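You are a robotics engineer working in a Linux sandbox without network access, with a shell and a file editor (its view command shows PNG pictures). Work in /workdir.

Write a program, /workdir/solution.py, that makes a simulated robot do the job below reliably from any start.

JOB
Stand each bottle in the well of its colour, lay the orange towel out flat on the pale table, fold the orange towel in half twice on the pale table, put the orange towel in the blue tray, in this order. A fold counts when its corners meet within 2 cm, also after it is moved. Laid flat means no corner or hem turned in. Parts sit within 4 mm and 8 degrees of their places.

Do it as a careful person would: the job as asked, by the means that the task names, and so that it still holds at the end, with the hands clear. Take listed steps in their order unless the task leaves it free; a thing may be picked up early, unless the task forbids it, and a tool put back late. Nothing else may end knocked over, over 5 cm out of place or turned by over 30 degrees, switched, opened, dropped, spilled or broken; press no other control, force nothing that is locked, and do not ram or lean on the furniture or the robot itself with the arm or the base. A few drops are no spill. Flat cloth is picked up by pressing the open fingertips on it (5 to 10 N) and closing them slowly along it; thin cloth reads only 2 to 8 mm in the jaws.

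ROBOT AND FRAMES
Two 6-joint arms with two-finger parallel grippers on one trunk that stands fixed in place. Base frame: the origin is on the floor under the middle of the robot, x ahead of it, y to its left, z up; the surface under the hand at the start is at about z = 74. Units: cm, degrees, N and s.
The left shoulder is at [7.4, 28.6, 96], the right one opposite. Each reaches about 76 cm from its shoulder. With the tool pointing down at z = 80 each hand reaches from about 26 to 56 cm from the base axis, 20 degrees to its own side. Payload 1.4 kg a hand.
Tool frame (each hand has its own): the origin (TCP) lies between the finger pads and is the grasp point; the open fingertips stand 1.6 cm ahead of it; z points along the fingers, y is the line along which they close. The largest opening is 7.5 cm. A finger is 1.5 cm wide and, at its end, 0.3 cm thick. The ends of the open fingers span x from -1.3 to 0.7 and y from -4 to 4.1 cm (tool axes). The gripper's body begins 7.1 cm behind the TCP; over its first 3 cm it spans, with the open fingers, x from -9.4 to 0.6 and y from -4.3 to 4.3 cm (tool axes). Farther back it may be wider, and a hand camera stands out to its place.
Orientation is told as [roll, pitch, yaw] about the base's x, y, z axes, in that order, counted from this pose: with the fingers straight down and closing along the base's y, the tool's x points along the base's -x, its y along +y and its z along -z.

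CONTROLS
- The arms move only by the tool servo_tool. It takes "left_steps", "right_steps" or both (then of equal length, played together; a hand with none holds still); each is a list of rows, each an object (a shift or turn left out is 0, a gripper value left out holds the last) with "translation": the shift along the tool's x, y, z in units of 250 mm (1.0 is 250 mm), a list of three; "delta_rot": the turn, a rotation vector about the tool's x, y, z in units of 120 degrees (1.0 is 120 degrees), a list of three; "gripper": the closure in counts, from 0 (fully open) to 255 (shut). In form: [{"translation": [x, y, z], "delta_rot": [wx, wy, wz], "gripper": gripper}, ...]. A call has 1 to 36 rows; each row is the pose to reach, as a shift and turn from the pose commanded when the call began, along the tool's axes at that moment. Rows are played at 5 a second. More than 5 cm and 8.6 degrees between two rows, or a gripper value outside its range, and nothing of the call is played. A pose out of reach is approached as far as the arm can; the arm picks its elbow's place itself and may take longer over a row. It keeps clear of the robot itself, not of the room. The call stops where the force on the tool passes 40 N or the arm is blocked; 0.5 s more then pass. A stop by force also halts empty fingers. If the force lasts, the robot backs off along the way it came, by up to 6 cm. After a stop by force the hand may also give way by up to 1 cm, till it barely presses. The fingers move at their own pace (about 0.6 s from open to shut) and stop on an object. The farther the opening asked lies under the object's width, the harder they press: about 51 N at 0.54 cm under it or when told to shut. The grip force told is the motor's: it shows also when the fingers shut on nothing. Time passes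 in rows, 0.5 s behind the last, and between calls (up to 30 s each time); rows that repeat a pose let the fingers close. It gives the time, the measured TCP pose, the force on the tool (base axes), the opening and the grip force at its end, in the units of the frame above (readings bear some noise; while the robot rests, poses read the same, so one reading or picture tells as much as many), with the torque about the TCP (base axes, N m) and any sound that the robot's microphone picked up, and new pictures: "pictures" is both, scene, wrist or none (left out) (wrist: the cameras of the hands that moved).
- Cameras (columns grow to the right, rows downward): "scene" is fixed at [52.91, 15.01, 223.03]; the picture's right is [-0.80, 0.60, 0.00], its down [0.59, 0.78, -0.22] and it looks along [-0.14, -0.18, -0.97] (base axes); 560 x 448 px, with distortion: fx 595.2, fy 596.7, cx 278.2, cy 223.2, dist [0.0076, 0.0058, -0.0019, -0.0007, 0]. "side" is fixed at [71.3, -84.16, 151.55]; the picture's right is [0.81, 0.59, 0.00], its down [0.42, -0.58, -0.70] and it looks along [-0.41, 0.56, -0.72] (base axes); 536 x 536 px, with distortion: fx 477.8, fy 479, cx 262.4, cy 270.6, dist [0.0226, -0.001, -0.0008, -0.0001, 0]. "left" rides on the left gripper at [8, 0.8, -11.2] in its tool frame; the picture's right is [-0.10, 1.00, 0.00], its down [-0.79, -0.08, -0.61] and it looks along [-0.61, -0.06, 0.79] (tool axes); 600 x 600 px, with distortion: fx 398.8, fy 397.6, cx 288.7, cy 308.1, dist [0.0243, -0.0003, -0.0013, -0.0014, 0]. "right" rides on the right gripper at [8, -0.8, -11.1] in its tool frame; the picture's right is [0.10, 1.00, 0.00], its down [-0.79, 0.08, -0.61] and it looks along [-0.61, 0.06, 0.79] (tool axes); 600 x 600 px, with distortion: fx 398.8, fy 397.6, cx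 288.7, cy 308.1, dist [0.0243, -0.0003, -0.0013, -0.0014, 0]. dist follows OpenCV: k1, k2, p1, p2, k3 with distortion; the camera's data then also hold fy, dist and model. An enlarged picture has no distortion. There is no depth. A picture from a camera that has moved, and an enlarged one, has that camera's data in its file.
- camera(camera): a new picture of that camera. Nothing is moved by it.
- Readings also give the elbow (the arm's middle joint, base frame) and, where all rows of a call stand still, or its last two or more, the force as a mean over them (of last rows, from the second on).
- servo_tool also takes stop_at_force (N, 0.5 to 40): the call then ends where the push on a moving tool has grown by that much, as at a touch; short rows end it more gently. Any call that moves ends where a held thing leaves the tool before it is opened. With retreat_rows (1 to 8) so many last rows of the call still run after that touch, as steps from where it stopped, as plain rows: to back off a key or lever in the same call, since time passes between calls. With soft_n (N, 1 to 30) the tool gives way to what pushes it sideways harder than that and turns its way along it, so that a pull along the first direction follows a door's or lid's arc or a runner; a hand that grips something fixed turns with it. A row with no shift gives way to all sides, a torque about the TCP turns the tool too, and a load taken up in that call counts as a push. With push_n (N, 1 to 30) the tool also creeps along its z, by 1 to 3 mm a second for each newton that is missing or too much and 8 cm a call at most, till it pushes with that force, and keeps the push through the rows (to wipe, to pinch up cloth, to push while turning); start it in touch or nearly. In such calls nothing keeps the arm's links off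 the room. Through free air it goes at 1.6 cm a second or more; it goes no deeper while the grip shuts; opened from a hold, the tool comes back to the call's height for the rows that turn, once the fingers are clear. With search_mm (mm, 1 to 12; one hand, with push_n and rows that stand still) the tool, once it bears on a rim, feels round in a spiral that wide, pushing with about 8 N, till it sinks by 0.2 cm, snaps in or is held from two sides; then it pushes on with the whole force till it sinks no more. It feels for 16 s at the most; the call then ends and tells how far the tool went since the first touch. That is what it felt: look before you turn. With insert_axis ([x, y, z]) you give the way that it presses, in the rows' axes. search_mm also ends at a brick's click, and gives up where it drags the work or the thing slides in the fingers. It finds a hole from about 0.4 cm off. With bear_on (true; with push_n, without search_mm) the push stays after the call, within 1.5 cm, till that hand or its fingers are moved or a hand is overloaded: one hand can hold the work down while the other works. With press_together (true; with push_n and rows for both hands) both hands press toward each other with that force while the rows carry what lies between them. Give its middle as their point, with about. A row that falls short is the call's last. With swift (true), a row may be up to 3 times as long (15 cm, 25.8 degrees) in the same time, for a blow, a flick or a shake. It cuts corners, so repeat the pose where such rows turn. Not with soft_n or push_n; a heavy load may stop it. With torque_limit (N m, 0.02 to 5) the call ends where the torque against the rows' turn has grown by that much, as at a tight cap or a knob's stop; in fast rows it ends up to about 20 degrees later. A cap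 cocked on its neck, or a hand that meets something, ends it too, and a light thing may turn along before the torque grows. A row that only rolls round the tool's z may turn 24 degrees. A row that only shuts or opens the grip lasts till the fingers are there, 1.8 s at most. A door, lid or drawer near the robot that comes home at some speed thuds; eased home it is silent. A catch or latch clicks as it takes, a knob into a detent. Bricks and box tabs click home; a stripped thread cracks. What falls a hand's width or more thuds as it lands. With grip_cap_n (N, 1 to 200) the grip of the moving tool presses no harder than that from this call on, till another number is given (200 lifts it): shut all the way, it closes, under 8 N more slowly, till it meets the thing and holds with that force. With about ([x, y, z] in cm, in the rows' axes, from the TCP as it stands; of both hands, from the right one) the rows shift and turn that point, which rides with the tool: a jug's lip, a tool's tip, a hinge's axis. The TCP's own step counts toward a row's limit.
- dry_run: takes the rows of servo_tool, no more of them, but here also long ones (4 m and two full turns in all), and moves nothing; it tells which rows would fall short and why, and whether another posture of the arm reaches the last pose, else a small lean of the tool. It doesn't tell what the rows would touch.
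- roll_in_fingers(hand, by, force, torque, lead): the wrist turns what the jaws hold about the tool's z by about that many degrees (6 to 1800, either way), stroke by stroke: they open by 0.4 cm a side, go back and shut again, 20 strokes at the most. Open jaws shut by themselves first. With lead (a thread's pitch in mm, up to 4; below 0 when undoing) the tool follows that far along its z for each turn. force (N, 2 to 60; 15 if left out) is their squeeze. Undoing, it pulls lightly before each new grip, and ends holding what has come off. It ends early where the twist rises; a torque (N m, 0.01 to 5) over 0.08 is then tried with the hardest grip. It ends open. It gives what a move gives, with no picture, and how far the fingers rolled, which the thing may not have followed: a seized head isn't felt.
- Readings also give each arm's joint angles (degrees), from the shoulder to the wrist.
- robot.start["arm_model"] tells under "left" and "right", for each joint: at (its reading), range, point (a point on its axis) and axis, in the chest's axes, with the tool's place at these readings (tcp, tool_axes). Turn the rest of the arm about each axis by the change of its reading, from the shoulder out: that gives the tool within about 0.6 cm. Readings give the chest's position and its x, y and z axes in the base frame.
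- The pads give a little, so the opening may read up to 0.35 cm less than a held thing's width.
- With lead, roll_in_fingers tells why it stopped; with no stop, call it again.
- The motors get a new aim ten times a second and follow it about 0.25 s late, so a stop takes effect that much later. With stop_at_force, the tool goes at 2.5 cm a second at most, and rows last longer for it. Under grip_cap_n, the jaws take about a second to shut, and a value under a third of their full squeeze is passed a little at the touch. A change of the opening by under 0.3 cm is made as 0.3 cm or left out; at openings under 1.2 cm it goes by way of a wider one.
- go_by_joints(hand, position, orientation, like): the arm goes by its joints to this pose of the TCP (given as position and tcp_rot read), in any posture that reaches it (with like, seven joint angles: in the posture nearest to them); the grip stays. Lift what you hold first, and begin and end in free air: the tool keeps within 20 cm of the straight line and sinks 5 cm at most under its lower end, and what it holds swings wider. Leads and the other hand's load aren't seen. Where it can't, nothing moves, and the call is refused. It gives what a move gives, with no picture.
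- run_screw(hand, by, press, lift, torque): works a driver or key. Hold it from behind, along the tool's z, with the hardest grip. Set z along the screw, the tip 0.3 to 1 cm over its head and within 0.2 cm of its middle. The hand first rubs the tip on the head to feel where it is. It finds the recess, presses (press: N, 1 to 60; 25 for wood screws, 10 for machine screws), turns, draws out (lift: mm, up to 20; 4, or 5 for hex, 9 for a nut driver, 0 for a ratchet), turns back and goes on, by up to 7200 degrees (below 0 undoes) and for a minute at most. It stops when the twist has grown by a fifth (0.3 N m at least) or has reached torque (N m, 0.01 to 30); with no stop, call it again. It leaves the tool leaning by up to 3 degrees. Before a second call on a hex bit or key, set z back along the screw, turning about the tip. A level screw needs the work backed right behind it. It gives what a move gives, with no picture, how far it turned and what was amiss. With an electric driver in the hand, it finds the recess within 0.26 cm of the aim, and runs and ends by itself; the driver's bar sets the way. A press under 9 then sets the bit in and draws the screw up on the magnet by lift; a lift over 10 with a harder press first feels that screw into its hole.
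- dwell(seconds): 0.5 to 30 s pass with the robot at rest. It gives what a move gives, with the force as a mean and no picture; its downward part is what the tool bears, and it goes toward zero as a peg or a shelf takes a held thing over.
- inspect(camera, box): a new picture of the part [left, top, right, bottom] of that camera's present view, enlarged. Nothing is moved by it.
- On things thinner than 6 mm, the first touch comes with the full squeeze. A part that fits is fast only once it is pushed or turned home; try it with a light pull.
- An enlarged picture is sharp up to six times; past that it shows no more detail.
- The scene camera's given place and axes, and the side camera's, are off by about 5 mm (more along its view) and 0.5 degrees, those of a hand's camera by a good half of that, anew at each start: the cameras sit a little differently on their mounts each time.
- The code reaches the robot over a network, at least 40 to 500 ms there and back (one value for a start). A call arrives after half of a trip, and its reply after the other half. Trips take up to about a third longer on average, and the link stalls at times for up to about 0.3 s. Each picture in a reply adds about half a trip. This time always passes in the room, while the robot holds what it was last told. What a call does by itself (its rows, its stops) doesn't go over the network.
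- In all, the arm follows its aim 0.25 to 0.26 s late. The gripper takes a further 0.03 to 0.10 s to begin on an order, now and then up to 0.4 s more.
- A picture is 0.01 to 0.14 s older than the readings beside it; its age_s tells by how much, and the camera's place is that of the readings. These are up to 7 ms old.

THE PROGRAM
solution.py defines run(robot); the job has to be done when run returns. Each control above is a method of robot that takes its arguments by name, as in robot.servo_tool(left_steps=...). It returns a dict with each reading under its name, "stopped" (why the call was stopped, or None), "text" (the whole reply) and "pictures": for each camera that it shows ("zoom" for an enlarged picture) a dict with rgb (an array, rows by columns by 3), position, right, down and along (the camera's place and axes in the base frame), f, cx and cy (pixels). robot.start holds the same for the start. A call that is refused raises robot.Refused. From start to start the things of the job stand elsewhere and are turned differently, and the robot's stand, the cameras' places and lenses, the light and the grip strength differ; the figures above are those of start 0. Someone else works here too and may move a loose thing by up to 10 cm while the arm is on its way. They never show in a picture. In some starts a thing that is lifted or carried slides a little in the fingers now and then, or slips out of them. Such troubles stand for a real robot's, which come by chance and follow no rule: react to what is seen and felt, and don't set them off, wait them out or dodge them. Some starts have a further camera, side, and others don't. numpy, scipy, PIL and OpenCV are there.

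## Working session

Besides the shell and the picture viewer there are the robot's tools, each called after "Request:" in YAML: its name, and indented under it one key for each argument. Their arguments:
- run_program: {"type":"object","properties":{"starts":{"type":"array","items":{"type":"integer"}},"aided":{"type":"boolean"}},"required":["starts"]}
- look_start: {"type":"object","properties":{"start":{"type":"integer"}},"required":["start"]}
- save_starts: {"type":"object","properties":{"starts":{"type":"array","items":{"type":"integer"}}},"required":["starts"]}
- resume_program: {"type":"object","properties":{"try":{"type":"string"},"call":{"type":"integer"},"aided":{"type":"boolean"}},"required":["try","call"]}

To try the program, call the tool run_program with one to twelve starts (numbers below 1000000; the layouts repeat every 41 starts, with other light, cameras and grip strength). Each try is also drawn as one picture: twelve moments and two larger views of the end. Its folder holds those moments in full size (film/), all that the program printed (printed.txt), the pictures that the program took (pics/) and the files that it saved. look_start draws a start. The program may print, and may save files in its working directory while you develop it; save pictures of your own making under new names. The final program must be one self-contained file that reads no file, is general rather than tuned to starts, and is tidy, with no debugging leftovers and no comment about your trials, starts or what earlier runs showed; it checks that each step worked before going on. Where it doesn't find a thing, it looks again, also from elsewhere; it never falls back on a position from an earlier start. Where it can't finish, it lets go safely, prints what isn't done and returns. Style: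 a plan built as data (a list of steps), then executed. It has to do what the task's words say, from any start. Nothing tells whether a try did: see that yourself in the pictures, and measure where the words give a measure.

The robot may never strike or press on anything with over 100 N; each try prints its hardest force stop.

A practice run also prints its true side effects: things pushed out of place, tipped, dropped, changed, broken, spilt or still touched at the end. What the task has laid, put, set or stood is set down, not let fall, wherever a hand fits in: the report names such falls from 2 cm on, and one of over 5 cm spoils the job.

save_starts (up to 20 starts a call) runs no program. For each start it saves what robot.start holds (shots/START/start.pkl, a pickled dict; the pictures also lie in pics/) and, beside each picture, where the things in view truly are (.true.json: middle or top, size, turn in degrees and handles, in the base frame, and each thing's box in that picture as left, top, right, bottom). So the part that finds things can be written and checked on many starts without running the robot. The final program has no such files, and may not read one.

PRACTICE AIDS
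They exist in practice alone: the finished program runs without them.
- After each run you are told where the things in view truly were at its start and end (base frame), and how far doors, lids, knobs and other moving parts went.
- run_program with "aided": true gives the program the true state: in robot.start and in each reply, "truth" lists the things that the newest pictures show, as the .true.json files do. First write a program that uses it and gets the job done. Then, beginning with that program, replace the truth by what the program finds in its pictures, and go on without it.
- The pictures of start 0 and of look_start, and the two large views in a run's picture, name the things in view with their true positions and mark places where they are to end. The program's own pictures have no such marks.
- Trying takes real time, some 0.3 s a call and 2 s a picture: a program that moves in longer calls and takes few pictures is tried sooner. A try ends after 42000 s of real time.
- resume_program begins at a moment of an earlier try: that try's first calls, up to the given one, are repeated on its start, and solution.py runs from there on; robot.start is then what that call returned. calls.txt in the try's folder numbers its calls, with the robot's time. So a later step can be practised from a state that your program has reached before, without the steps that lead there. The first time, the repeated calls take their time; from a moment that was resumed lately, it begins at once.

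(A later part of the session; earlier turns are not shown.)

```bash
cd /workdir && cat src/p4_see.py
```

```text
# ---------------------------------------------------------------- seeing rigid things

COLOURS = ("red", "purple", "yellow", "blue", "green")
# Hue, its tolerance and the least saturation, on logarithmic colour ratios.
HUES = {"red": (8, 20, 0.55), "purple": (-55, 25, 0.33), "yellow": (85, 13, 0.6),
        "blue": (-138, 26, 0.25), "green": (135, 22, 0.55), "orange": (49, 19, 0.52),
        "pale blue": (-157, 14, 0.22)}
TABLE = Grid((12, -85), (88, 64), 0.25)
BENCH = Grid((13, -12), (64, 64), 0.125)
DIRECTIONS = circle(1, count=36)[:, :2].T

BOTTLE_RADIUS, BOTTLE_HEIGHT = 1.45, 8.0
BOTTLE = np.vstack([circle(1.3), circle(1.42, 0.15), circle(1.42, 5.8), circle(0.83, 7.95)])
HOLDER_SIZE, BOARD_SIZE, TRAY_SIZE = np.array([[24.4, 5.6, 2.8], [26, 19, 0.9], [33, 24, 3.5]])
BOARD_Z = TABLE_Z + BOARD_SIZE[2]
WELLS = np.outer(np.arange(-2, 3), [4.8, 0, 0])
RING_RADIUS, WELL_DEPTH = 1.91, 2.3
TRAY = np.vstack([corner + circle(2.2, z) for corner in rectangle(*TRAY_SIZE[:2] - 4.4)
                  for z in (2.0, TRAY_SIZE[2])])

# The pose of the holder's top face, and the place on it of each colour's well.
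Holder = namedtuple("Holder", "pose wells")


def tint(view):
    return -np.diff(np.log(blurred(view.rgb, 0.7) * view.balance + 8), axis=-1) - [0.04, 0.08]


def coloured(view, colour, strength=1.0):
    hue, tolerance, least = HUES[colour]
    # Where strong light overexposes the towel, it pales and turns yellowish.
    tints, glare = tint(view), (view.rgb[..., 0] > 248) & (colour == "orange")
    return ((abs(wrapped(bearing(tints) - hue - 10 * glare)) < tolerance)
            & (norm(tints) > strength * least - 0.15 * glare))


def mask_from_above(view, mask, grid, z=TABLE_Z):
    return view.from_above(mask.astype(np.float32), grid, z) > 0.5


def broad_patches(view, colour):
    """Where a scene view shows more of a colour than a bottle has, with a margin."""
    broad = morph(mask_from_above(view, coloured(view, colour), TABLE), cv2.MORPH_ERODE, 9)
    return sample(morph(broad, cv2.MORPH_DILATE, 18), TABLE.pixel(view.table_points())) > 0.5


def wooden(view):
    tints = tint(view)
    return ((abs(bearing(tints) - 65) < 25) & (abs(norm(tints) - 0.33) < 0.2)
            & (view.rgb[..., 1] * view.balance[1] > 55) & ~coloured(view, "orange"))


def behind_plate(view):
    """Where a view shows the plate that bears the arms, with a margin."""
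    pixels, plate = np.indices(view.rgb.shape[1::-1]).T, OWN_BODY[0]
    return np.any([view.point(pixels, plate.pose.p[2] + side * plate.half[2])[..., 0] < plate.half[0] + 1.5
                   for side in (1, -1)], axis=0)


def moved(pose, change):
    """A pose that is shifted along the base's axes and turned about its own."""
    return Pose(pose.p + change[:3], pose.R @ turn_by(change[3:]))


def fit_outline(view, mask, shape, guess, spread, hidden=None):
    """The misfit and the pose at which a convex shape has the outline of the mask.

    spread tells how far each of the pose's six values may be from the guess.
    """
    outline = cv2.convexHull(np.argwhere(mask)[:, ::-1])[:, 0]
    seen = outline @ DIRECTIONS
    unseen = view.rgb.max(-1) == 0 if hidden is None else hidden | (view.rgb.max(-1) == 0)
    unseen[[0, -1]] = unseen[:, [0, -1]] = True
    cut_off = sample(morph(unseen, cv2.MORPH_DILATE, 3), outline[seen.argmax(0)]) > 0
    scale = norm(guess.p - view.pose.p) / view.K[0, 0]

    def misses(values):
        points = placed(moved(guess, values * spread), shape)
        over = (view.pixel(points) @ DIRECTIONS).max(0) - seen.max(0) - 0.3
        return np.where(cut_off, np.minimum(over, 0), over)

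    values = least_squares(lambda v: np.r_[misses(v) / 1.5, v], np.zeros(6), loss="soft_l1",
                           max_nfev=25).x
    return scale * np.sqrt(np.mean(misses(values) ** 2)), moved(guess, values * spread)


def ring_masks(view, grid, z):
    """For each colour, its thin traces on a grid."""
    masks = [mask_from_above(view, coloured(view, colour), grid, z) for colour in COLOURS]
    radius = round(0.45 / grid.step)
    return [mask & ~morph(morph(mask, cv2.MORPH_ERODE, radius), cv2.MORPH_DILATE, radius + 2)
            for mask in masks]


def find_holder(view):
    top = BOARD_Z + HOLDER_SIZE[2]
    off_ring = abs(norm(Grid.around([0, 0], 2.7, BENCH.step).points(0)) - RING_RADIUS)
    kernel = (off_ring < 0.25) / np.sum(off_ring < 0.25)
    rings = np.stack([cv2.filter2D(mask.astype(np.float32), -1, kernel)
                      for mask in ring_masks(view, BENCH, top)], -1)
    best = rings.max(-1)
    middles = BENCH.point(np.c_[np.unravel_index(np.argsort(-best, None)[:400], best.shape)], top)
    rows = middles[:, None, None] + WELLS @ turn_by(-np.arange(180)[:, None] * UP)
    scores = sample(best, BENCH.pixel(rows).reshape(len(middles), -1, 2)).reshape(-1, 5).sum(-1)
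    if scores.max() < 1.0:
        raise Trouble("the bottle holder is not in sight")
    row = rows.reshape(-1, 5, 3)[scores.argmax()]
    order = linear_sum_assignment(-sample(rings, BENCH.pixel(row)))[1]
    wells = {COLOURS[k]: well for k, well in zip(order, WELLS)}
    return fit_holder(view, Holder(frame(row[2], bearing(row[4] - row[0])), wells))


def fit_holder(view, holder):
    """The holder where this view shows its rings, which must be near where they are expected."""
    grid = Grid.around(holder.pose.p, 13.5, 0.06)
    spread = np.array([0.7, 0.7, 0.25, 1.0, 2.0, 2.0])
    traces = [grid.point(np.argwhere(mask)[::3], holder.pose.p[2])
              for mask in ring_masks(view, grid, holder.pose.p[2])]
    wells = np.repeat([holder.wells[colour] for colour in COLOURS], list(map(len, traces)), axis=0)
    rays = np.vstack(traces) - view.pose.p

    def off_ring(values):
        pose = moved(holder.pose, values * spread)
        eye, slopes = local(pose, view.pose.p), rays @ pose.R
        return norm(eye - slopes * eye[2] / slopes[:, 2:] - wells) - RING_RADIUS

    values = np.zeros(6)
    for band in (1.2, 0.6, 0.35):
        near = abs(off_ring(values)) < band
        if near.sum() < 250:
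            raise Trouble("the bottle holder is not where it was")
        weights = near * 40 / norm(rays)
        values = least_squares(lambda v: np.r_[weights * off_ring(v), v], values).x
    if near.sum() < 0.75 * np.sum(abs(off_ring(values)) < 0.8):
        raise Trouble("the bottle holder is not where it was")
    dbg("holder fit", near.sum(), np.sum(abs(off_ring(values)) < 0.8), off_ring(values)[near].std(), values * spread)  #dbg
    return holder._replace(pose=moved(holder.pose, values * spread))


def fit_bottle(view, colour, holder, region, fit, barred=False):
    """The pose that fit gives for a bottle within the hull of some points.

    Its label cuts a bottle's picture in pieces, but not every piece nearby need be one of them.
    """
    mask = coloured(view, colour) & (hull_mask(view.rgb.shape, view.pixel(region)) > barred)
    well = holder.wells[colour]
    scale = view.K[0, 0] / norm(placed(holder.pose, well) - view.pose.p)
    ring = np.vstack([well + circle(2.7), well + rectangle(4, 5.6) - 2.5 * UP])
    mask &= (~hull_mask(mask.shape, view.pixel(placed(holder.pose, ring)))
             | morph(mask, cv2.MORPH_OPEN, int(np.ceil(0.33 * scale))))
    scale = view.K[0, 0] / norm(np.mean(region, axis=0) - view.pose.p)
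    parts = patches(mask, 0.25 * scale ** 2)
    if not parts or parts[0].sum() < 2 * scale ** 2:
        raise Trouble(f"the {colour} bottle is not in sight")
    apart = cv2.distanceTransform((~parts[0]).astype(np.uint8), cv2.DIST_L2, 3) / scale
    parts = sorted((part for part in parts if apart[part].min() < 3.8), key=lambda part: apart[part].min())
    masks = np.cumsum(parts, axis=0) > 0
    fits = [fit(mask) for mask in masks]
    best = np.argmin([misfit - mask.sum() / masks[-1].sum() for mask, (misfit, _) in zip(masks, fits)])
    dbg("pieces", colour, [round(float(fit[0]), 2) for fit in fits], best)  #dbg
    if fits[best][0] > 0.65:
        raise Trouble(f"the {colour} bottle cannot be made out")
    return fits[best][1]


def lying_pose(spot, facing):
    return Pose(spot + BOTTLE_RADIUS * UP - BOTTLE_HEIGHT / 2 * heading(facing),
                turn_by(np.multiply.outer(facing, UP)) @ turn("y", 90))


def stands(bottle):
    return bottle.R[2, 2] > 0.7


def refit_bottle(view, mask, guess, hidden=None):
    """Fit a resting bottle, which can only be shifted and turned on what bears it."""
    spread = np.array([3, 3, 0, 0 if stands(guess) else 30, 0, 0])
    return fit_outline(view, mask, BOTTLE, guess, spread, hidden)


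def shows_seated(view, room, colour):
    """Whether a bottle's top shows over its well, if only palely where it glints."""
    top = placed(room.over_well(colour, -WELL_DEPTH), np.vstack([circle(1, 6.1), circle(0.6, 7.5)]))
    return sample(coloured(view, colour, 0.45), view.pixel(top)).mean() > 0.75


def find_bottle(room, colour, view):
    """The pose of a bottle: its origin is the middle of its bottom, and z points to its cap."""
    # A bottle may go on behind another one, and wherever the view is as colourless as its label.
    blank = morph(morph(norm(tint(view)) < 0.17, cv2.MORPH_OPEN, 2), cv2.MORPH_DILATE, 3)
    hidden = np.any([blank] + [coloured(view, other) for other in COLOURS if other != colour], axis=0)

    def doubt(fitted):
        return fitted[0] + 0.15 * min(room.missed[colour, stands(fitted[1])], 2)

    def fit(mask):
        pixels = np.argwhere(mask)[:, ::-1]
        foot, trace = view.point(pixels.mean(0), BOARD_Z + 3.8), view.point(pixels, TABLE_Z + BOTTLE_RADIUS)
        along = bearing(np.linalg.eigh(np.cov(trace.T))[1][:, 2])
        foot, spot = (at_height(point, room.ground(point)) for point in (foot, trace.mean(0)))
        guesses = [frame(foot, 0)] + [lying_pose(spot, along + 90 * k) for k in range(4)]
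        pose = min((refit_bottle(view, mask, guess, hidden) for guess in guesses), key=doubt)[1]
        level = room.ground(placed(pose, 3 * UP)) + BOTTLE_RADIUS * (not stands(pose))
        return refit_bottle(view, mask, Pose(at_height(pose.p, level), pose.R), hidden)

    if shows_seated(view, room, colour):
        return room.over_well(colour, -WELL_DEPTH)
    region = placed(room.wall, rectangle(90, 100) + [0, -50.1, 2])
    pose = fit_bottle(view, colour, room.holder, region, fit, broad_patches(view, "pale blue"))
    dbg("bottle", colour, pose.p, pose.R[:, 2])  #dbg
    return pose


def find_board(view, holder):
    """The pose of the board along which the holder lies, from its four faint edges."""
    grid = Grid.around(holder.pose.p, 38, 0.2)
    bare = morph(mask_from_above(view, wooden(view), grid, BOARD_Z), cv2.MORPH_ERODE, 3)
    shades = np.dstack([np.log(view.rgb.mean(2) + 8), 3 * tint(view)]).astype(np.float32)
    shades = blurred(view.from_above(shades, grid, BOARD_Z), 1.0)
    slopes = [bare[..., None] * np.clip(np.gradient(shades, axis=k), -0.03, 0.03) for k in (0, 1)]
    cells = np.round(BOARD_SIZE[:2] / grid.step).astype(int)
    offsets = grid.points(0) - at_height(holder.pose.p, 0)
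    candidates = []
    for yaw in bearing(holder.pose.R[:, 0]) + np.arange(-36, 37, 1.5):
        R = turn("z", yaw)
        pixels = grid.pixel(holder.pose.p + offsets @ R.T)
        score = -9.0 * (norm(offsets) > 20)
        for k, window in enumerate([(cells[1], 1), (1, cells[0])]):
            across = sample(R[0, k] * slopes[0] + R[1, k] * slopes[1], pixels)
            edge = np.sqrt(norm(cv2.blur(across, window)))
            score += np.roll(edge, cells[k] // 2, k) + np.roll(edge, -cells[k] // 2, k)
        middle = holder.pose.p + R @ offsets.reshape(-1, 3)[score.argmax()]
        candidates.append((score.max(), Pose(at_height(middle, TABLE_Z), R)))
    return max(candidates, key=itemgetter(0))[1]


def find_wall(view):
    """A frame at the table's left end, where a wall stands; its y points into the wall."""
    wood = morph(mask_from_above(view, wooden(view), TABLE), cv2.MORPH_OPEN, 3)
    top = (patches(wood) or [wood])[0]
    rows = np.arange(30, 200, 5)
    ends = TABLE.point(np.c_[rows, top.shape[1] - top[rows, ::-1].argmax(1)])
    lines = [frame(end, facing) for end in ends for facing in range(-4, 5)]

    def support(line):
        beyond = local(line, ends)[:, 1]
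        return np.sum(abs(beyond) < 0.3) - 2 * np.sum(beyond > 1)

    return max(lines, key=support)


def fit_tray(view, mask, hidden):
    """The tray's frame, unless the mask fits it badly, or crosswise about as well."""
    trace = view.point(np.argwhere(mask)[:, ::-1], TABLE_Z + TRAY_SIZE[2])
    middle, _, yaw = cv2.minAreaRect(trace[:, :2].astype(np.float32))
    (misfit, pose), *others = sorted((fit_outline(
        view, mask, TRAY, frame(at_height(middle, TABLE_Z), facing), np.array([20, 20, 0, 0, 0, 60]), hidden)
        for facing in (0, yaw, yaw + 90)), key=itemgetter(0))
    crosswise = min((rival for rival, other in others if abs(other.R[:, 0] @ pose.R[:, 0]) < 0.8), default=9)
    dbg("tray", misfit, pose.p, bearing(pose.R[:, 0]), crosswise)  #dbg
    if misfit > min(0.8, crosswise - 0.3):
        raise Trouble("the blue tray cannot be made out")
    # The tray is only ever turned to the right, so this range of bearings keeps its two ends apart.
    return frame(pose.p, (bearing(pose.R[:, 0]) + 125) % 180 - 125)


def find_tray(view, hidden):
    """An arm or the towel may cut the tray's picture in pieces, but not every piece need be one of them."""
    region = hull_mask(view.rgb.shape, view.pixel(TABLE.corners())) & ~behind_plate(view)
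    hidden = hidden | coloured(view, "orange") | behind_plate(view)
    scale = view.K[0, 0] / (view.pose.p[2] - TABLE_Z)
    parts = patches(morph(coloured(view, "pale blue") & region, cv2.MORPH_OPEN, 2), 12 * scale ** 2)
    if not parts or parts[0].sum() < 80 * scale ** 2:
        raise Trouble("the blue tray is not in sight")
    middles = np.array([np.argwhere(part).mean(0) / scale for part in parts])
    apart = norm(middles - middles[0])
    masks = np.cumsum([parts[k] for k in np.argsort(apart) if apart[k] < 32], axis=0) > 0
    return first_found(lambda mask: fit_tray(view, mask, hidden), masks[::-1])


def slab(pose, size, rounding=0.0, berth=0.0):
    return Box(shifted(pose, size[2] / 2 * UP), size / 2 - rounding, rounding, berth)


def tray_walls(tray):
    length, width, height = TRAY_SIZE
    return [slab(shifted(tray, tray.R @ [x * length / 2, y * width / 2, 0]),
                 np.array([abs(y) * length, abs(x) * width, height]) + 0.2)
            for x, y in ((1, 0), (-1, 0), (0, 1), (0, -1))]


class Room:
    """What is known of the things of the job."""

    def __init__(self):
        self.wall = self.board = self.tray = self.tray_home = self.holder = self.held = None
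        self.bottles, self.tries, self.missed, self.calibrated = {}, Counter(), Counter(), False
        # Points of the towel, its outline and its top layer's, and how it was last handled.
        self.cloth, self.towel, self.top = np.zeros((0, 3)), None, None
        self.misses, self.laid, self.lead, self.layers = 0, None, "right", 1
        # The corners under a fold that is yet to be measured, the far corners' places layer by
        # layer, and the widest gap between them.
        self.under, self.stack, self.gap = None, np.zeros((1, 2, 2)), np.inf

    def in_tray(self):
        """The share of the towel's outline that lies within the tray."""
        if not (self.towel and self.tray):
            return 0.0
        return np.all(abs(local(self.tray, self.towel.points))[:, :2] < TRAY_SIZE[:2] / 2, axis=1).mean()

    def off_towel(self, points):
        return np.min(norm(points[:, None] - self.cloth), axis=1, initial=99)

    def ground(self, point):
        on_board = np.all(abs(local(self.board, point))[..., :2] < BOARD_SIZE[:2] / 2 + 0.7, -1)
        return np.where(on_board, BOARD_Z, TABLE_Z)

    def over_well(self, colour, height, facing=0):
        pose, wells = self.holder
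        return Pose(placed(pose, wells[colour] + height * UP), pose.R @ turn("z", facing))

    def seated(self, colour):
        bottle = self.bottles.get(colour)
        return bool(bottle and norm(bottle.p - self.over_well(colour, -WELL_DEPTH).p) < 0.7)

    def obstacles(self, but=()):
        berth = 1.2 * all(map(self.seated, COLOURS))
        boxes = {colour: Box(Pose(placed(bottle, 4 * UP), bottle.R), 2.8 * UP, BOTTLE_RADIUS, berth)
                 for colour, bottle in self.bottles.items()}
        if self.wall:
            boxes["wall"] = slab(shifted(self.wall, [0, 5, -10]), np.array([200, 10, 200]))
        if self.holder:
            boxes["holder"] = slab(shifted(self.holder.pose, -HOLDER_SIZE[2] * UP), HOLDER_SIZE)
        if self.board:
            boxes["board"] = slab(self.board, BOARD_SIZE)
        if self.tray:
            boxes["tray"] = slab(self.tray, TRAY_SIZE, 0.5, 0.8)
        if "tray" not in but and self.in_tray() > 0.4:
            return self.obstacles([*but, "tray"]) + tray_walls(self.tray)
        return [box for name, box in boxes.items() if name not in but]
```

```bash
cd /workdir && python3 dev/c2.py 4 420 085_start59:25,29,31,43,234,238,240,242,243,326,328,333
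```

```text
(no output)
```

View /workdir/viz/a.jpg

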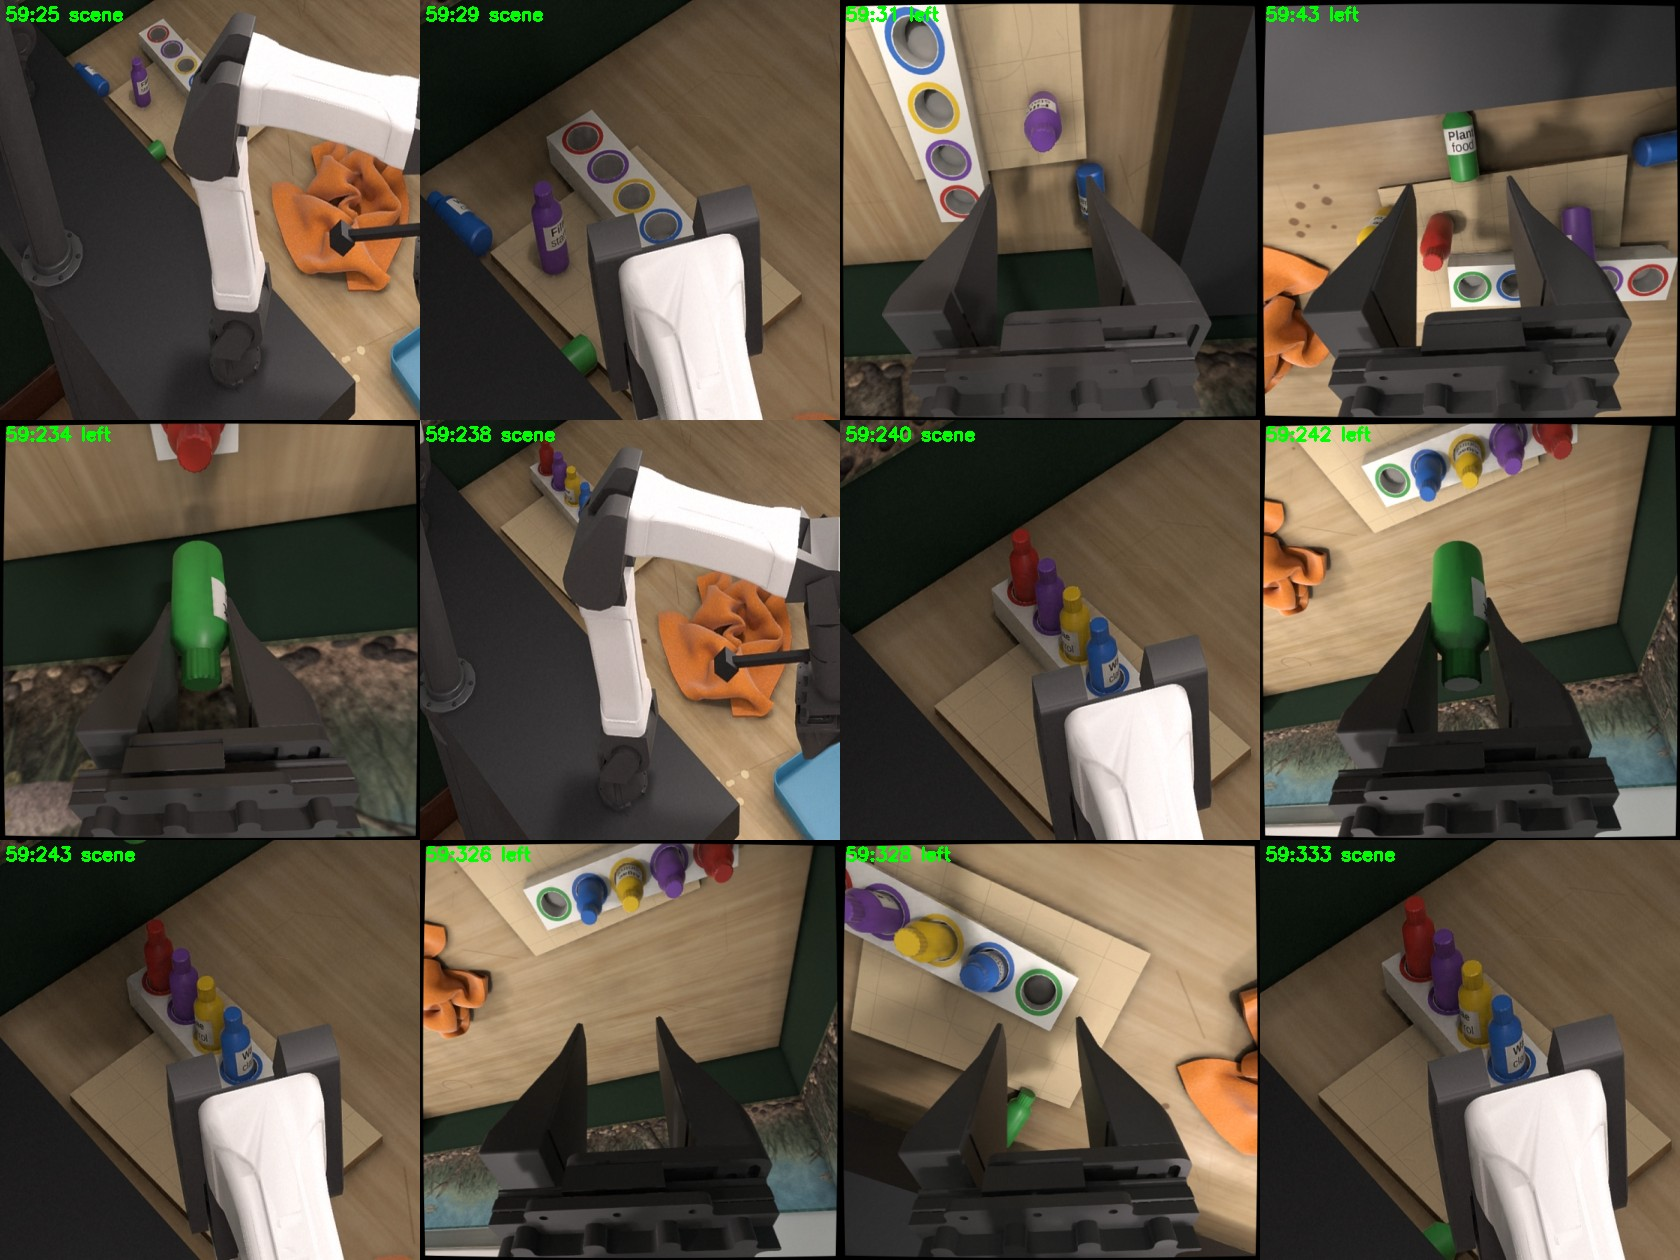

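```bash
cd /workdir && cat src/p2_reach.py; python3 - <<'EOF'
import pickle,glob,numpy as np
np.set_printoptions(precision=0,suppress=True,linewidth=200)
o=[]
for d in sorted(glob.glob('/workdir/runs/08[0-5]*/cal.pkl')):
    o.append((int(d.split('start')[1].split('/')[0]),pickle.load(open(d,'rb'))['scene'][0]))
seen=set()
for s,p in sorted(o,key=lambda t:(t[0]%41,t[0])):
    if s not in seen: print(s%41,s,p,end=' | '); seen.add(s)
EOF
```

```text
# ---------------------------------------------------------------- reaching past things

# berth is the further room that a hand's bulk leaves, as its shape is known less well than the fingers'.
Box = namedtuple("Box", "pose half rounding berth", defaults=[0.0])


def ball(centre, radius):
    return Box(Pose(centre, np.eye(3)), np.zeros(3), radius)


def box_distance(box, points):
    over = np.abs(local(box.pose, points)) - box.half
    return norm(np.maximum(over, 0)) + np.minimum(over.max(-1), 0) - box.rounding


# The plate that bears the arms, the mast between them, and the unseen corner behind the left one.
OWN_BODY = [Box(frame([0, 0, 82.5], 0), np.array([16.7, 60, 3.7]), 0),
            Box(frame([-6, 0, 125], 0), np.array([4, 3, 40]), 2),
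            Box(frame([-20, 46, 120], 0), np.array([20, 6, 30]), 0)]
ARM_RADIUS = 4.6
# Distance from the fingertip, and the finger's breadth and thickness there.
FINGER_SHAPE = [(0.15, 1.5, 0.3), (1, 1.9, 0.45), (2, 2.4, 0.7), (3, 3.5, 1), (4, 4.8, 1.4),
                (5.5, 7, 2.2)]
# Balls (x, y, z, radius) for the gripper's body, its motor, the wrist and the camera.
HAND_BULK = ([(x, y, -7.4, 1.5) for x in (-0.8, -4.4, -8) for y in (-3.1, 0, 3.1)]
             + [(-4.4, 0, -11.5, 3.3), (*WRIST, 3.5), (4, 0, -11.5, 1.5), (8.9, 0, -12.3, 2.3)])
# A few large balls for the room that the hands leave each other.
HAND_ROOM = [(0, 0, -1, 3.5), (-4.8, 0, -7.5, 8.3), (*WRIST, 4), (8.9, 0, -12.3, 4.2)]


def hand_balls(opening=None):
    """Balls that stand for a hand; without an opening, for shut fingers and only coarsely."""
    if opening is None:
        return [(0, 0, 0.6, 1), (-1, 0, -3, 2.2)] + HAND_BULK
    return [(0.7 - thick / 2 - share * (broad - thick), side * (opening + thick) / 2,
             FINGERTIP[2] - back, thick / 2) for back, broad, thick in FINGER_SHAPE
            for share in (0, 0.5, 1) for side in (-1, 1)] + HAND_BULK


def arm_balls(hand, poses, balls):
    """Centres and radii of a hand's balls in these poses, and of seven more for the forearm."""
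    balls = np.array(balls, float)
    elbow, end, motor, _ = skeleton(hand, inverse(hand, poses))
    centres = poses.p[..., None, :] + balls[:, :3] @ np.swapaxes(poses.R, -1, -2)
    return (np.concatenate([centres, motor[..., None, :], np.linspace(end, elbow, 6, axis=-2)], -2),
            np.r_[balls[:, 3], [3.8] * 7])


def clearance(hand, poses, obstacles, opening=None, other=None):
    """For each pose, the least gap to the table, the obstacles, the robot and the other hand."""
    centres, radii = arm_balls(hand, poses, hand_balls(opening))
    bulk = np.arange(len(radii), 0, -1) <= 7 + len(HAND_BULK)
    gaps = [box_distance(box, centres) - radii - box.berth * bulk for box in OWN_BODY + obstacles]
    gaps.append((centres[..., 2] - TABLE_Z - radii)[..., bulk])
    near = centres[..., :-7, :] - shoulder(hand)
    for link in (centres[..., -1:, :] - shoulder(hand), -10 * UP):
        share = np.clip((near * link).sum(-1) / (link * link).sum(-1), 0, 1)
        gaps.append(norm(near - share[..., None] * link) - ARM_RADIUS - radii[:-7])
    if other is not None:
        centres, radii = arm_balls(hand, poses, HAND_ROOM)
        others, sizes = arm_balls(opposite(hand), other, HAND_ROOM)
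        gaps.append((norm(centres[..., None, :] - others) - sizes).min(-1) - radii)
    return np.min([gap.min(-1) for gap in gaps], axis=0)


def opposite(hand):
    return "right" if hand == "left" else "left"


def tightness(gap):
    return np.where(gap > 0.15, 5 * np.clip(1 - gap / 2.5, 0, 1) ** 2, np.inf)


def awkwardness(rig, hand, poses, obstacles, opening=None, other=None):
    """A cost for each pose that rises near obstacles and the joints' ends, to infinity."""
    slack = rig.arms[hand].slack(poses) - 2 * rig.declined
    if rig.declined:
        obstacles = obstacles + [OWN_BODY[0]._replace(rounding=1.5 + 0.7 * rig.declined)]
    cost = np.where(slack > 1.5, 4 * np.clip(1 - slack / 14, 0, 1) ** 2, np.inf)
    fit = np.isfinite(cost)
    if fit.any():
        cost[fit] += tightness(clearance(hand, chosen(poses, fit), obstacles, opening, other))
    return cost


def swing(hand, a, b, count):
    """Waypoints from pose a to pose b, with all joints turning evenly."""
    return [forward(hand, q)
            for q in np.linspace(inverse(hand, a), inverse(hand, b), count + 1)[1:]]


def route(rig, hand, goal, obstacles):
    """Six waypoints that take a raised hand to a raised goal, clear of the obstacles."""
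    arm = rig.arms[hand]
    straight = arm.between(arm.aim, goal, np.arange(1, 7) / 6)
    ends = inverse(hand, stacked([arm.aim, goal]))
    ways = [swing(hand, arm.aim, goal, 6), [chosen(straight, k) for k in range(6)]]
    for facing in (-20 * HANDS[hand], ends[:, 0].mean()):
        ahead = forward(hand, [facing, 12, 96, 62, 0, ends[:, 5].mean()])
        ways.append(swing(hand, arm.aim, ahead, 3) + swing(hand, ahead, goal, 3))

    def risk(way):
        poses = stacked([pose for a, b in zip([arm.aim] + way, way) for pose in swing(hand, a, b, 2)])
        room = np.minimum(clearance(hand, poses, obstacles, arm.opening),
                          3 + poses.p[:, 2] - min(arm.aim.p[2], goal.p[2], TRAVEL_Z + 3))
        return round(np.sum(np.maximum(1.5 - room, 0) ** 3))

    return min(ways, key=risk)


def approach(rig, goals, obstacles, **options):
    """Take raised hands to raised goals: together, or else one after the other, or else back again."""
    def ways(hands):
        return {hand: route(rig, hand, goals[hand], obstacles) for hand in hands}

    def astray(hand):
        return norm(rig.arms[hand].pose.p - goals[hand].p) > 2

    starts = {hand: rig.arms[hand].aim for hand in goals}
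    stopped = rig.move(ways(goals), **options)
    if stopped == OUT_OF_REACH:
        for hand in (*goals, *goals):
            stopped = rig.move(ways([hand]), **options)
    for hand in filter(astray, goals):
        stopped = stopped or rig.move({hand: [goals[hand]]}, **options)
    if stopped or any(map(astray, goals)):
        for hand, start in starts.items():
            rig.move({hand: route(rig, hand, start, obstacles)})
        raise Trouble(stopped or "the arms are in each other's way")


def descend(rig, hand, goal, tolerance):
    """Ease a hand straight down to its goal."""
    above = rig.arms[hand].pose.p[2] - goal.p[2]
    if above > 2:
        rig.go(hand, *(shifted(goal, z * UP) for z in (0.6 * above, 1.2, 0)))
    rig.settle(hand, goal, tolerance)


def raise_hands(rig, obstacles, hands=tuple(HANDS)):
    """Draw low hands up to the height at which they pass over everything."""
    ways = {}
    for hand in hands:
        arm = rig.arms[hand]
        if arm.joints[3] < FOREARM_BEND:
            rig.bend_elbow(hand)
        rise = TRAVEL_Z - placed(arm.aim, FINGERTIP)[2]
        if rise > 1:
            shift = at_height(combinations((-6, -3, 0, 3, 6), (-6, -3, 0, 3, 6)).T, rise)
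            turns = np.tile(arm.aim.R, (len(shift), 1, 1))
            cost = norm(shift[:, :2]) + sum(np.minimum(awkwardness(
                rig, hand, Pose(arm.aim.p + share * shift, turns), obstacles, arm.opening), 30)
                for share in (0.3, 0.6, 1))
            ways[hand] = [shifted(arm.aim, shift[cost.argmin()])]
    if ways and rig.move(ways):
        for hand, way in ways.items():
            rig.move({hand: way})


# Joint angles that hold an arm over the robot's own plate, or folded back behind it.
RESTING = {
    "left": [(-60, -3, 103, 70, 0, 0), (-85, -3, 103, 70, 0, 0), (-6, -55, 135, -60, 0, 0)],
    "right": [(-50, -3, 103, 70, 0, 0), (-90, -3, 103, 70, 0, 0), (-115, -3, 103, 70, 0, 0)],
}


def make_way(rig, hand, obstacles):
    """Rest a raised hand on its own side, unless it is there already."""
    if HANDS[hand] * rig.arms[hand].pose.p[1] < 25:
        rest = max(RESTING[hand], key=lambda q: -abs(q[0] - 40 * HANDS[hand]))
        approach(rig, {hand: forward(hand, rest)}, obstacles)


def hidden_by(hand, pose, eye, points):
    """Which points an arm in this pose hides from the eye."""
    centres, radii = arm_balls(hand, pose, hand_balls())
    centres = np.vstack([centres, np.linspace(centres[-1], shoulder(hand), 6)]) - eye
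    widths = np.arcsin(np.minimum((np.r_[radii, [ARM_RADIUS] * 6] + 1.5) / norm(centres), 1))
    return (unit(points - eye) @ unit(centres).T > np.cos(widths)).any(-1)


def behind_arms(rig, points):
    return np.any([hidden_by(hand, arm.pose, rig.scene.pose.p, points)
                   for hand, arm in rig.arms.items()], axis=0)


def clear_view(rig, points, obstacles, hands=tuple(HANDS)):
    """Rest those arms that hide any of these points from the scene camera; they must be raised."""
    ways = {}
    for hand in hands:
        now = inverse(hand, rig.arms[hand].aim)
        best = min([now] + RESTING[hand], key=lambda q: 1e-4 * np.abs(now - q).max()
                   + hidden_by(hand, forward(hand, q), rig.scene.pose.p, points).mean())
        if best is not now:
            ways[hand] = route(rig, hand, forward(hand, best), obstacles)
    if ways:
        rig.travel(ways)


0 0 [ 54.  16. 223.] | 0 41 [ 67.   4. 221.] | 1 1 [ 53.   0. 228.] | 2 2 [ 60.  15. 191.] | 3 3 [ 50.  -3. 199.] | 4 4 [ 26. -24. 201.] | 5 5 [ 51. -47. 222.] | 6 6 [ 70.  15. 193.] | 7 7 [ 72. -25. 188.] | 8 8 [ 50.  27. 220.] | 9 9 [ 76.  -0. 222.] | 10 10 [ 75. -23. 190.] | 11 11 [ 43.  12. 197.] | 12 12 [ 65.  -1. 190.] | 13 13 [ 41. -19. 195.] | 14 14 [ 67.  10. 216.] | 14 55 [ 52.   2. 185.] | 15 15 [ 73.  -4. 225.] | 16 16 [ 75.  -1. 190.] | 17 17 [ 47.   5. 200.] | 17 58 [ 73.   2. 230.] | 18 18 [ -3. -16. 194.] | 18 59 [-32. -94. 191.] | 19 19 [ 71.   4. 191.] | 20 20 [ 53. -12. 226.] | 20 61 [ 28. -14. 230.] | 21 21 [ 59. -13. 193.] | 22 22 [ 63.  30. 227.] | 23 23 [ 70. -10. 187.] | 23 64 [ 69.  -7. 224.] | 24 24 [ 77. -29. 223.] | 24 65 [ 46. -22. 195.] | 25 25 [ 45.  16. 192.] | 25 66 [ 84. -20. 219.] | 26 26 [ 47.  -8. 225.] | 26 67 [ 55.   6. 186.] | 27 27 [ 32.  -9. 199.] |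 27 68 [ 54.  -9. 195.] | 28 28 [ 64.  13. 184.] | 28 69 [ 43.  12. 227.] | 29 29 [ 60. -24. 187.] | 29 70 [ 75. -11. 183.] | 
```

Request:
save_starts:
  starts: [59,100,141,182,223,82,83,84,85,86,87,88,89,90,91,92,93,94,95,96]

```text
shots/59: start.pkl, pics/000_scene.true.json, pics/000_right.true.json, pics/000_left.true.json, pics/000_side.true.json
shots/100: start.pkl, pics/000_scene.true.json, pics/000_right.true.json, pics/000_left.true.json, pics/000_side.true.json
shots/141: start.pkl, pics/000_scene.true.json, pics/000_right.true.json, pics/000_left.true.json, pics/000_side.true.json
shots/182: start.pkl, pics/000_scene.true.json, pics/000_right.true.json, pics/000_left.true.json, pics/000_side.true.json
shots/223: start.pkl, pics/000_scene.true.json, pics/000_right.true.json, pics/000_left.true.json, pics/000_side.true.json
shots/82: start.pkl, pics/000_scene.true.json, pics/000_right.true.json, pics/000_left.true.json, pics/000_side.true.json
shots/83: start.pkl, pics/000_scene.true.json, pics/000_right.true.json, pics/000_left.true.json, pics/000_side.true.json
shots/84: start.pkl, pics/000_scene.true.json, pics/000_right.true.json, pics/000_left.true.json, pics/000_side.true.json
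shots/85: start.pkl, pics/000_scene.true.json, pics/000_right.true.json, pics/000_left.true.json, pics/000_side.true.json
shots/86: start.pkl, pics/000_scene.true.json, pics/000_right.true.json, pics/000_left.true.json, pics/000_side.true.json
shots/87: start.pkl, pics/000_scene.true.json, pics/000_right.true.json, pics/000_left.true.json, pics/000_side.true.json
shots/88: start.pkl, pics/000_scene.true.json, pics/000_right.true.json, pics/000_left.true.json, pics/000_side.true.json
shots/89: start.pkl, pics/000_scene.true.json, pics/000_right.true.json, pics/000_left.true.json, pics/000_side.true.json
shots/90: start.pkl, pics/000_scene.true.json, pics/000_right.true.json, pics/000_left.true.json, pics/000_side.true.json
shots/91: start.pkl, pics/000_scene.true.json, pics/000_right.true.json, pics/000_left.true.json, pics/000_side.true.json
shots/92: start.pkl, pics/000_scene.true.json, pics/000_right.true.json, pics/000_left.true.json, pics/000_side.true.json
shots/93: start.pkl, pics/000_scene.true.json, pics/000_right.true.json, pics/000_left.true.json, pics/000_side.true.json
shots/94: start.pkl, pics/000_scene.true.json, pics/000_right.true.json, pics/000_left.true.json, pics/000_side.true.json
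shots/95: start.pkl, pics/000_scene.true.json, pics/000_right.true.json, pics/000_left.true.json, pics/000_side.true.json
shots/96: start.pkl, pics/000_scene.true.json, pics/000_right.true.json, pics/000_left.true.json, pics/000_side.true.json
```

Request:
save_starts:
  starts: [97,98,99,101,102,103,104,105,106,107,108,109,110,111,123,124,125,126,127,128]

```text
shots/97: start.pkl, pics/000_scene.true.json, pics/000_right.true.json, pics/000_left.true.json, pics/000_side.true.json
shots/98: start.pkl, pics/000_scene.true.json, pics/000_right.true.json, pics/000_left.true.json, pics/000_side.true.json
shots/99: start.pkl, pics/000_scene.true.json, pics/000_right.true.json, pics/000_left.true.json, pics/000_side.true.json
shots/101: start.pkl, pics/000_scene.true.json, pics/000_right.true.json, pics/000_left.true.json, pics/000_side.true.json
shots/102: start.pkl, pics/000_scene.true.json, pics/000_right.true.json, pics/000_left.true.json, pics/000_side.true.json
shots/103: start.pkl, pics/000_scene.true.json, pics/000_right.true.json, pics/000_left.true.json, pics/000_side.true.json
shots/104: start.pkl, pics/000_scene.true.json, pics/000_right.true.json, pics/000_left.true.json, pics/000_side.true.json
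shots/105: start.pkl, pics/000_scene.true.json, pics/000_right.true.json, pics/000_left.true.json, pics/000_side.true.json
shots/106: start.pkl, pics/000_scene.true.json, pics/000_right.true.json, pics/000_left.true.json, pics/000_side.true.json
shots/107: start.pkl, pics/000_scene.true.json, pics/000_right.true.json, pics/000_left.true.json, pics/000_side.true.json
shots/108: start.pkl, pics/000_scene.true.json, pics/000_right.true.json, pics/000_left.true.json, pics/000_side.true.json
shots/109: start.pkl, pics/000_scene.true.json, pics/000_right.true.json, pics/000_left.true.json, pics/000_side.true.json
shots/110: start.pkl, pics/000_scene.true.json, pics/000_right.true.json, pics/000_left.true.json, pics/000_side.true.json
shots/111: start.pkl, pics/000_scene.true.json, pics/000_right.true.json, pics/000_left.true.json, pics/000_side.true.json
shots/123: start.pkl, pics/000_scene.true.json, pics/000_right.true.json, pics/000_left.true.json, pics/000_side.true.json
shots/124: start.pkl, pics/000_scene.true.json, pics/000_right.true.json, pics/000_left.true.json, pics/000_side.true.json
shots/125: start.pkl, pics/000_scene.true.json, pics/000_right.true.json, pics/000_left.true.json, pics/000_side.true.json
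shots/126: start.pkl, pics/000_scene.true.json, pics/000_right.true.json, pics/000_left.true.json, pics/000_side.true.json
shots/127: start.pkl, pics/000_scene.true.json, pics/000_right.true.json, pics/000_left.true.json, pics/000_side.true.json
shots/128: start.pkl, pics/000_scene.true.json, pics/000_right.true.json, pics/000_left.true.json, pics/000_side.true.json
```

```bash
cd /workdir; python3 - <<'EOF'
import pickle,glob,numpy as np
np.set_printoptions(precision=0,suppress=True,linewidth=200)
o=[]
for d in glob.glob('/workdir/shots/*/start.pkl'):
    s=int(d.split('/')[-2]); p=pickle.load(open(d,'rb'))['pictures']
    o.append((s%41,s,np.array(p['scene']['position']),'side' in p))
print(len(o))
for l,s,p,side in sorted(o,key=lambda t:t[:2]):
    if s>40: print(l,s,p,'S' if side else '',end=' | ')
EOF
```

```text
70
0 82 [ 34.  22. 224.] S | 0 123 [ 53.   6. 225.] S | 1 83 [ 52.  16. 226.] S | 1 124 [ 78.   7. 221.] S | 2 84 [ 60.  -9. 195.] S | 2 125 [ 39. -19. 198.] S | 3 85 [ 82. -29. 191.] S | 3 126 [ 76. -20. 194.] S | 4 86 [ 52.   1. 198.] S | 4 127 [ 75. -14. 192.] S | 5 87 [ 62. -18. 189.] S | 5 128 [ 57.   8. 226.] S | 6 88 [ 80.   3. 191.] S | 7 89 [ 64. -26. 227.] S | 8 90 [ 41.   3. 226.] S | 9 91 [ 67. -19. 227.] S | 10 92 [ 68. -19. 195.] S | 11 93 [ 76.   4. 186.] S | 12 94 [ 40. -13. 195.] S | 13 95 [ 65. -11. 186.] S | 14 96 [ 75. -37. 212.] S | 15 97 [ 73. -10. 187.] S | 16 98 [ 18.   7. 231.] S | 17 99 [ 40. -12. 202.] S | 18 59 [-33. -94. 192.] S | 18 100 [ 65.  12. 190.] S | 18 141 [ 66. -31. 192.] S | 18 182 [ 48.  13. 231.] S | 18 223 [ 61. -32. 193.] S | 19 101 [ 72.   7. 191.] S | 20 102 [ 62.   2. 224.] S | 21 103 [ 62.  -8. 191.] S | 22 104 [ 65.  13. 232.] S | 23 105 [ 68. -12. 189.] S | 24 106 [ 52. -15. 194.] S | 25 107 [ 42.  -6. 231.]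 S | 26 108 [ 68.  -0. 221.] S | 27 109 [ 71.  -8. 191.] S | 28 110 [ 63.  -0. 187.] S | 29 111 [ 72. -12. 184.] S | 
```

```bash
cd /workdir && cat > /tmp/e4.py <<'EOF'
import sys; sys.path.insert(0,'/workdir/dev')
from ed import *
sub('p4_see','''    scores = sample(best, BENCH.pixel(rows).reshape(len(middles), -1, 2)).reshape(-1, 5).sum(-1)
''','''    # A well may be hidden, but it is not where the table shows.
    best -= 0.3 * (cv2.filter2D(view.from_above(wooden(view).astype(np.float32), BENCH, top), -1, kernel) > 0.7)
    scores = sample(best, BENCH.pixel(rows).reshape(len(middles), -1, 2)).reshape(-1, 5).sum(-1)
''')
fn('p5_bottles','closer_views_of_holder','''def closer_views_of_holder(rig, room):
    if room.holder:
        yield view_of(rig, room, room.holder.pose.p + circle(21))
    for view in views_from_elsewhere(rig, room):
        with contextlib.suppress(Trouble):
            yield view_of(rig, room, find_holder(view).pose.p + circle(21))
            yield view
''')
sub('p5_bottles','''    """Find the holder, the board and the bottles in a scene view."""''','''    """Find the holder, the board and the bottles; empty hands look for those that the scene view lacks."""''')
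sub('p5_bottles','''    for colour in COLOURS:
        if not room.held or colour != room.held.colour:
            with contextlib.suppress(Trouble):
                room.bottles[colour] = find_bottle(room, colour, view)
''','''    for view in itertools.chain([view], views_from_elsewhere(rig, room)):
        for colour in COLOURS:
            if colour not in room.bottles and not (room.held and colour == room.held.colour):
                with contextlib.suppress(Trouble):
                    room.bottles[colour] = find_bottle(room, colour, view)
        if room.held or len(room.bottles) == len(COLOURS):
            break
''')
sub('p2_reach','''(-115, -3, 103, 70, 0, 0)],''','''(-115, -3, 103, 70, 0, 0),
              (-6, -55, 135, -60, 0, 0)],''')
sub('p2_reach','''        rest = max(RESTING[hand], key=lambda q: -abs(q[0] - 40 * HANDS[hand]))
        approach(rig, {hand: forward(hand, rest)}, obstacles)''','''        approach(rig, {hand: forward(hand, RESTING[hand][0])}, obstacles)''')
sub('p2_reach','''# Joint angles that hold an arm over the robot's own plate, or folded back behind it.
RESTING = {
    "left": [(-60, -3, 103, 70, 0, 0), (-85, -3, 103, 70, 0, 0), (-6, -55, 135, -60, 0, 0)],
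    "right": [(-50, -3, 103, 70, 0, 0), (-90, -3, 103, 70, 0, 0), (-115, -3, 103, 70, 0, 0),
              (-6, -55, 135, -60, 0, 0)],
}''','''# Joint angles that hold an arm over the robot's own plate, or folded back behind it; the first make way best.
FOLDED_BACK = (-6, -55, 135, -60, 0, 0)
RESTING = {"left": [FOLDED_BACK] + [(facing, -3, 103, 70, 0, 0) for facing in (-60, -85)],
           "right": [(facing, -3, 103, 70, 0, 0) for facing in (-50, -90, -115)] + [FOLDED_BACK]}''')
sub('p8_towel','''    if not all(shows_seated(whole, room, colour) for colour in filter(room.seated, COLOURS)):''','''    if not all(shows_seated(whole, room, colour) or hidden(room.over_well(colour, 4).p)
               for colour in filter(room.seated, COLOURS)):''')
EOF
python3 /tmp/e4.py && python3 dev/build.py all && cat > /tmp/t.py <<'EOF'
import sys,pickle,glob; sys.path.insert(0,'/workdir/dev')
from v import views
from sol import *
np.set_printoptions(precision=2,suppress=True,linewidth=200)
V={v.n:v for v in views('085_start59')}
for n in (25,27,29,41,52,238,240,242,326):
    try: h=find_holder(V[n]); print(n,h.pose.p,bearing(h.pose.R[:,0]).round(),{c:w[0].round(1).item() for c,w in h.wells.items()})
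    except Trouble as t: print(n,t)
for d in sorted(glob.glob('/workdir/shots/*/start.pkl')):
    eye=np.array(pickle.load(open(d,'rb'))['pictures']['scene']['position'])
    out=[]
    for pts in (Grid((17,0),(50,45),3).points().reshape(-1,3), Grid((17, -62), (70, 16), 4).points().reshape(-1,3)):
        out.append(np.array([hidden_by('right',forward('right',q),eye,pts).mean() for q in RESTING['right']]))
    if any(o[3]<o[:3].min()-0.005 for o in out) or any(o.min()>0.02 for o in out): print(d.split('/')[-2],eye.round(),*out)
print(forward('right',FOLDED_BACK).p, clearance('right',forward('right',FOLDED_BACK),[]))
EOF
python3 /tmp/t.py; grep -n "JOINT_RANGE =" -A2 src/p1_base.py; cat dev/r1.py | head -30
```

```text
2873 lines
25 the bottle holder is not in sight
27 [35.07 23.32 77.7 ] 87.0 {'green': -9.6, 'blue': -4.8, 'yellow': 0.0, 'purple': 4.8, 'red': 9.6}
29 [35.2  23.44 77.69] 87.0 {'green': -9.6, 'blue': -4.8, 'yellow': 0.0, 'purple': 4.8, 'red': 9.6}
41 [35.21 23.44 77.69] 87.0 {'green': -9.6, 'blue': -4.8, 'yellow': 0.0, 'purple': 4.8, 'red': 9.6}
52 [35.21 23.45 77.69] 87.0 {'green': -9.6, 'blue': -4.8, 'yellow': 0.0, 'purple': 4.8, 'red': 9.6}
238 the bottle holder is not in sight
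240 the bottle holder is not in sight
242 [35.17 23.34 77.73] 87.0 {'green': -9.6, 'blue': -4.8, 'yellow': 0.0, 'purple': 4.8, 'red': 9.6}
326 [35.11 23.37 77.72] 87.0 {'green': -9.6, 'blue': -4.8, 'yellow': 0.0, 'purple': 4.8, 'red': 9.6}
18 [ -4. -16. 194.] [0. 0. 0. 0.] [0.11 0.05 0.03 0.23]
59 [-33. -94. 192.] [0.49 0.46 0.4  0.65] [0.53 0.4  0.19 0.15]
[ 21.73 -31.65 142.38] 19.395395005259665
27:JOINT_RANGE = np.array([[-140, 140], [-88, 118], [20, 175], [-88, 88], [-88, 88], [-118, 118]])
28-# The wrist follows only while it is bent by no more than this beyond the elbow.
29-WRIST_OVER_ELBOW = 39.0
# regression of find_bottle on saved scene views
import sys,time,re; sys.path.insert(0,'/workdir/dev')
from v import views
from sol import *
import sol
for run in sys.argv[1:]:
    V=views(run);room=Room();log=open(f'/workdir/runs/{run}/log.txt').read()
    ns=sorted({int(m) for m in re.findall(r'\[(\d+) \d+s\] bottle ',log)})
    out=[]
    for v in V:
        if v.name!='scene': continue
        if room.wall is None and v.rgb.shape[0]>0 and v.n>=ns[0]-3:
            try: room.wall=find_wall(v)
            except Exception as e: print(e)
        if v.n not in ns: continue
        try: room.holder=find_holder(v)
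        except Trouble as e: out.append(f'{v.n} {e}');continue
        room.board=find_board(v,room.holder)
        ht=np.array(v.truth['white bottle holder']['centre']);off=room.holder.pose.p-ht;off[2]=0
        o=f'{v.n}:'
        for c in COLOURS:
            t=v.truth.get(c+' treatment bottle')
            try:
                b=find_bottle(room,c,v);e=norm((placed(b,4*UP)-off-t['centre'])[:2]) if t else -1
                tr=t and t['centre'][2]>77
                o+=' %s%s%.1f%s'%(c[0],'S' if stands(b) else 'L',e,'' if (tr==stands(b) and e<0.8) else '!!')
            except Trouble as e: o+=' %s-?'%c[0]
        out.append(o)
    print(run,len(out));print('\n'.join('   '+o for o in out[:8]))
```

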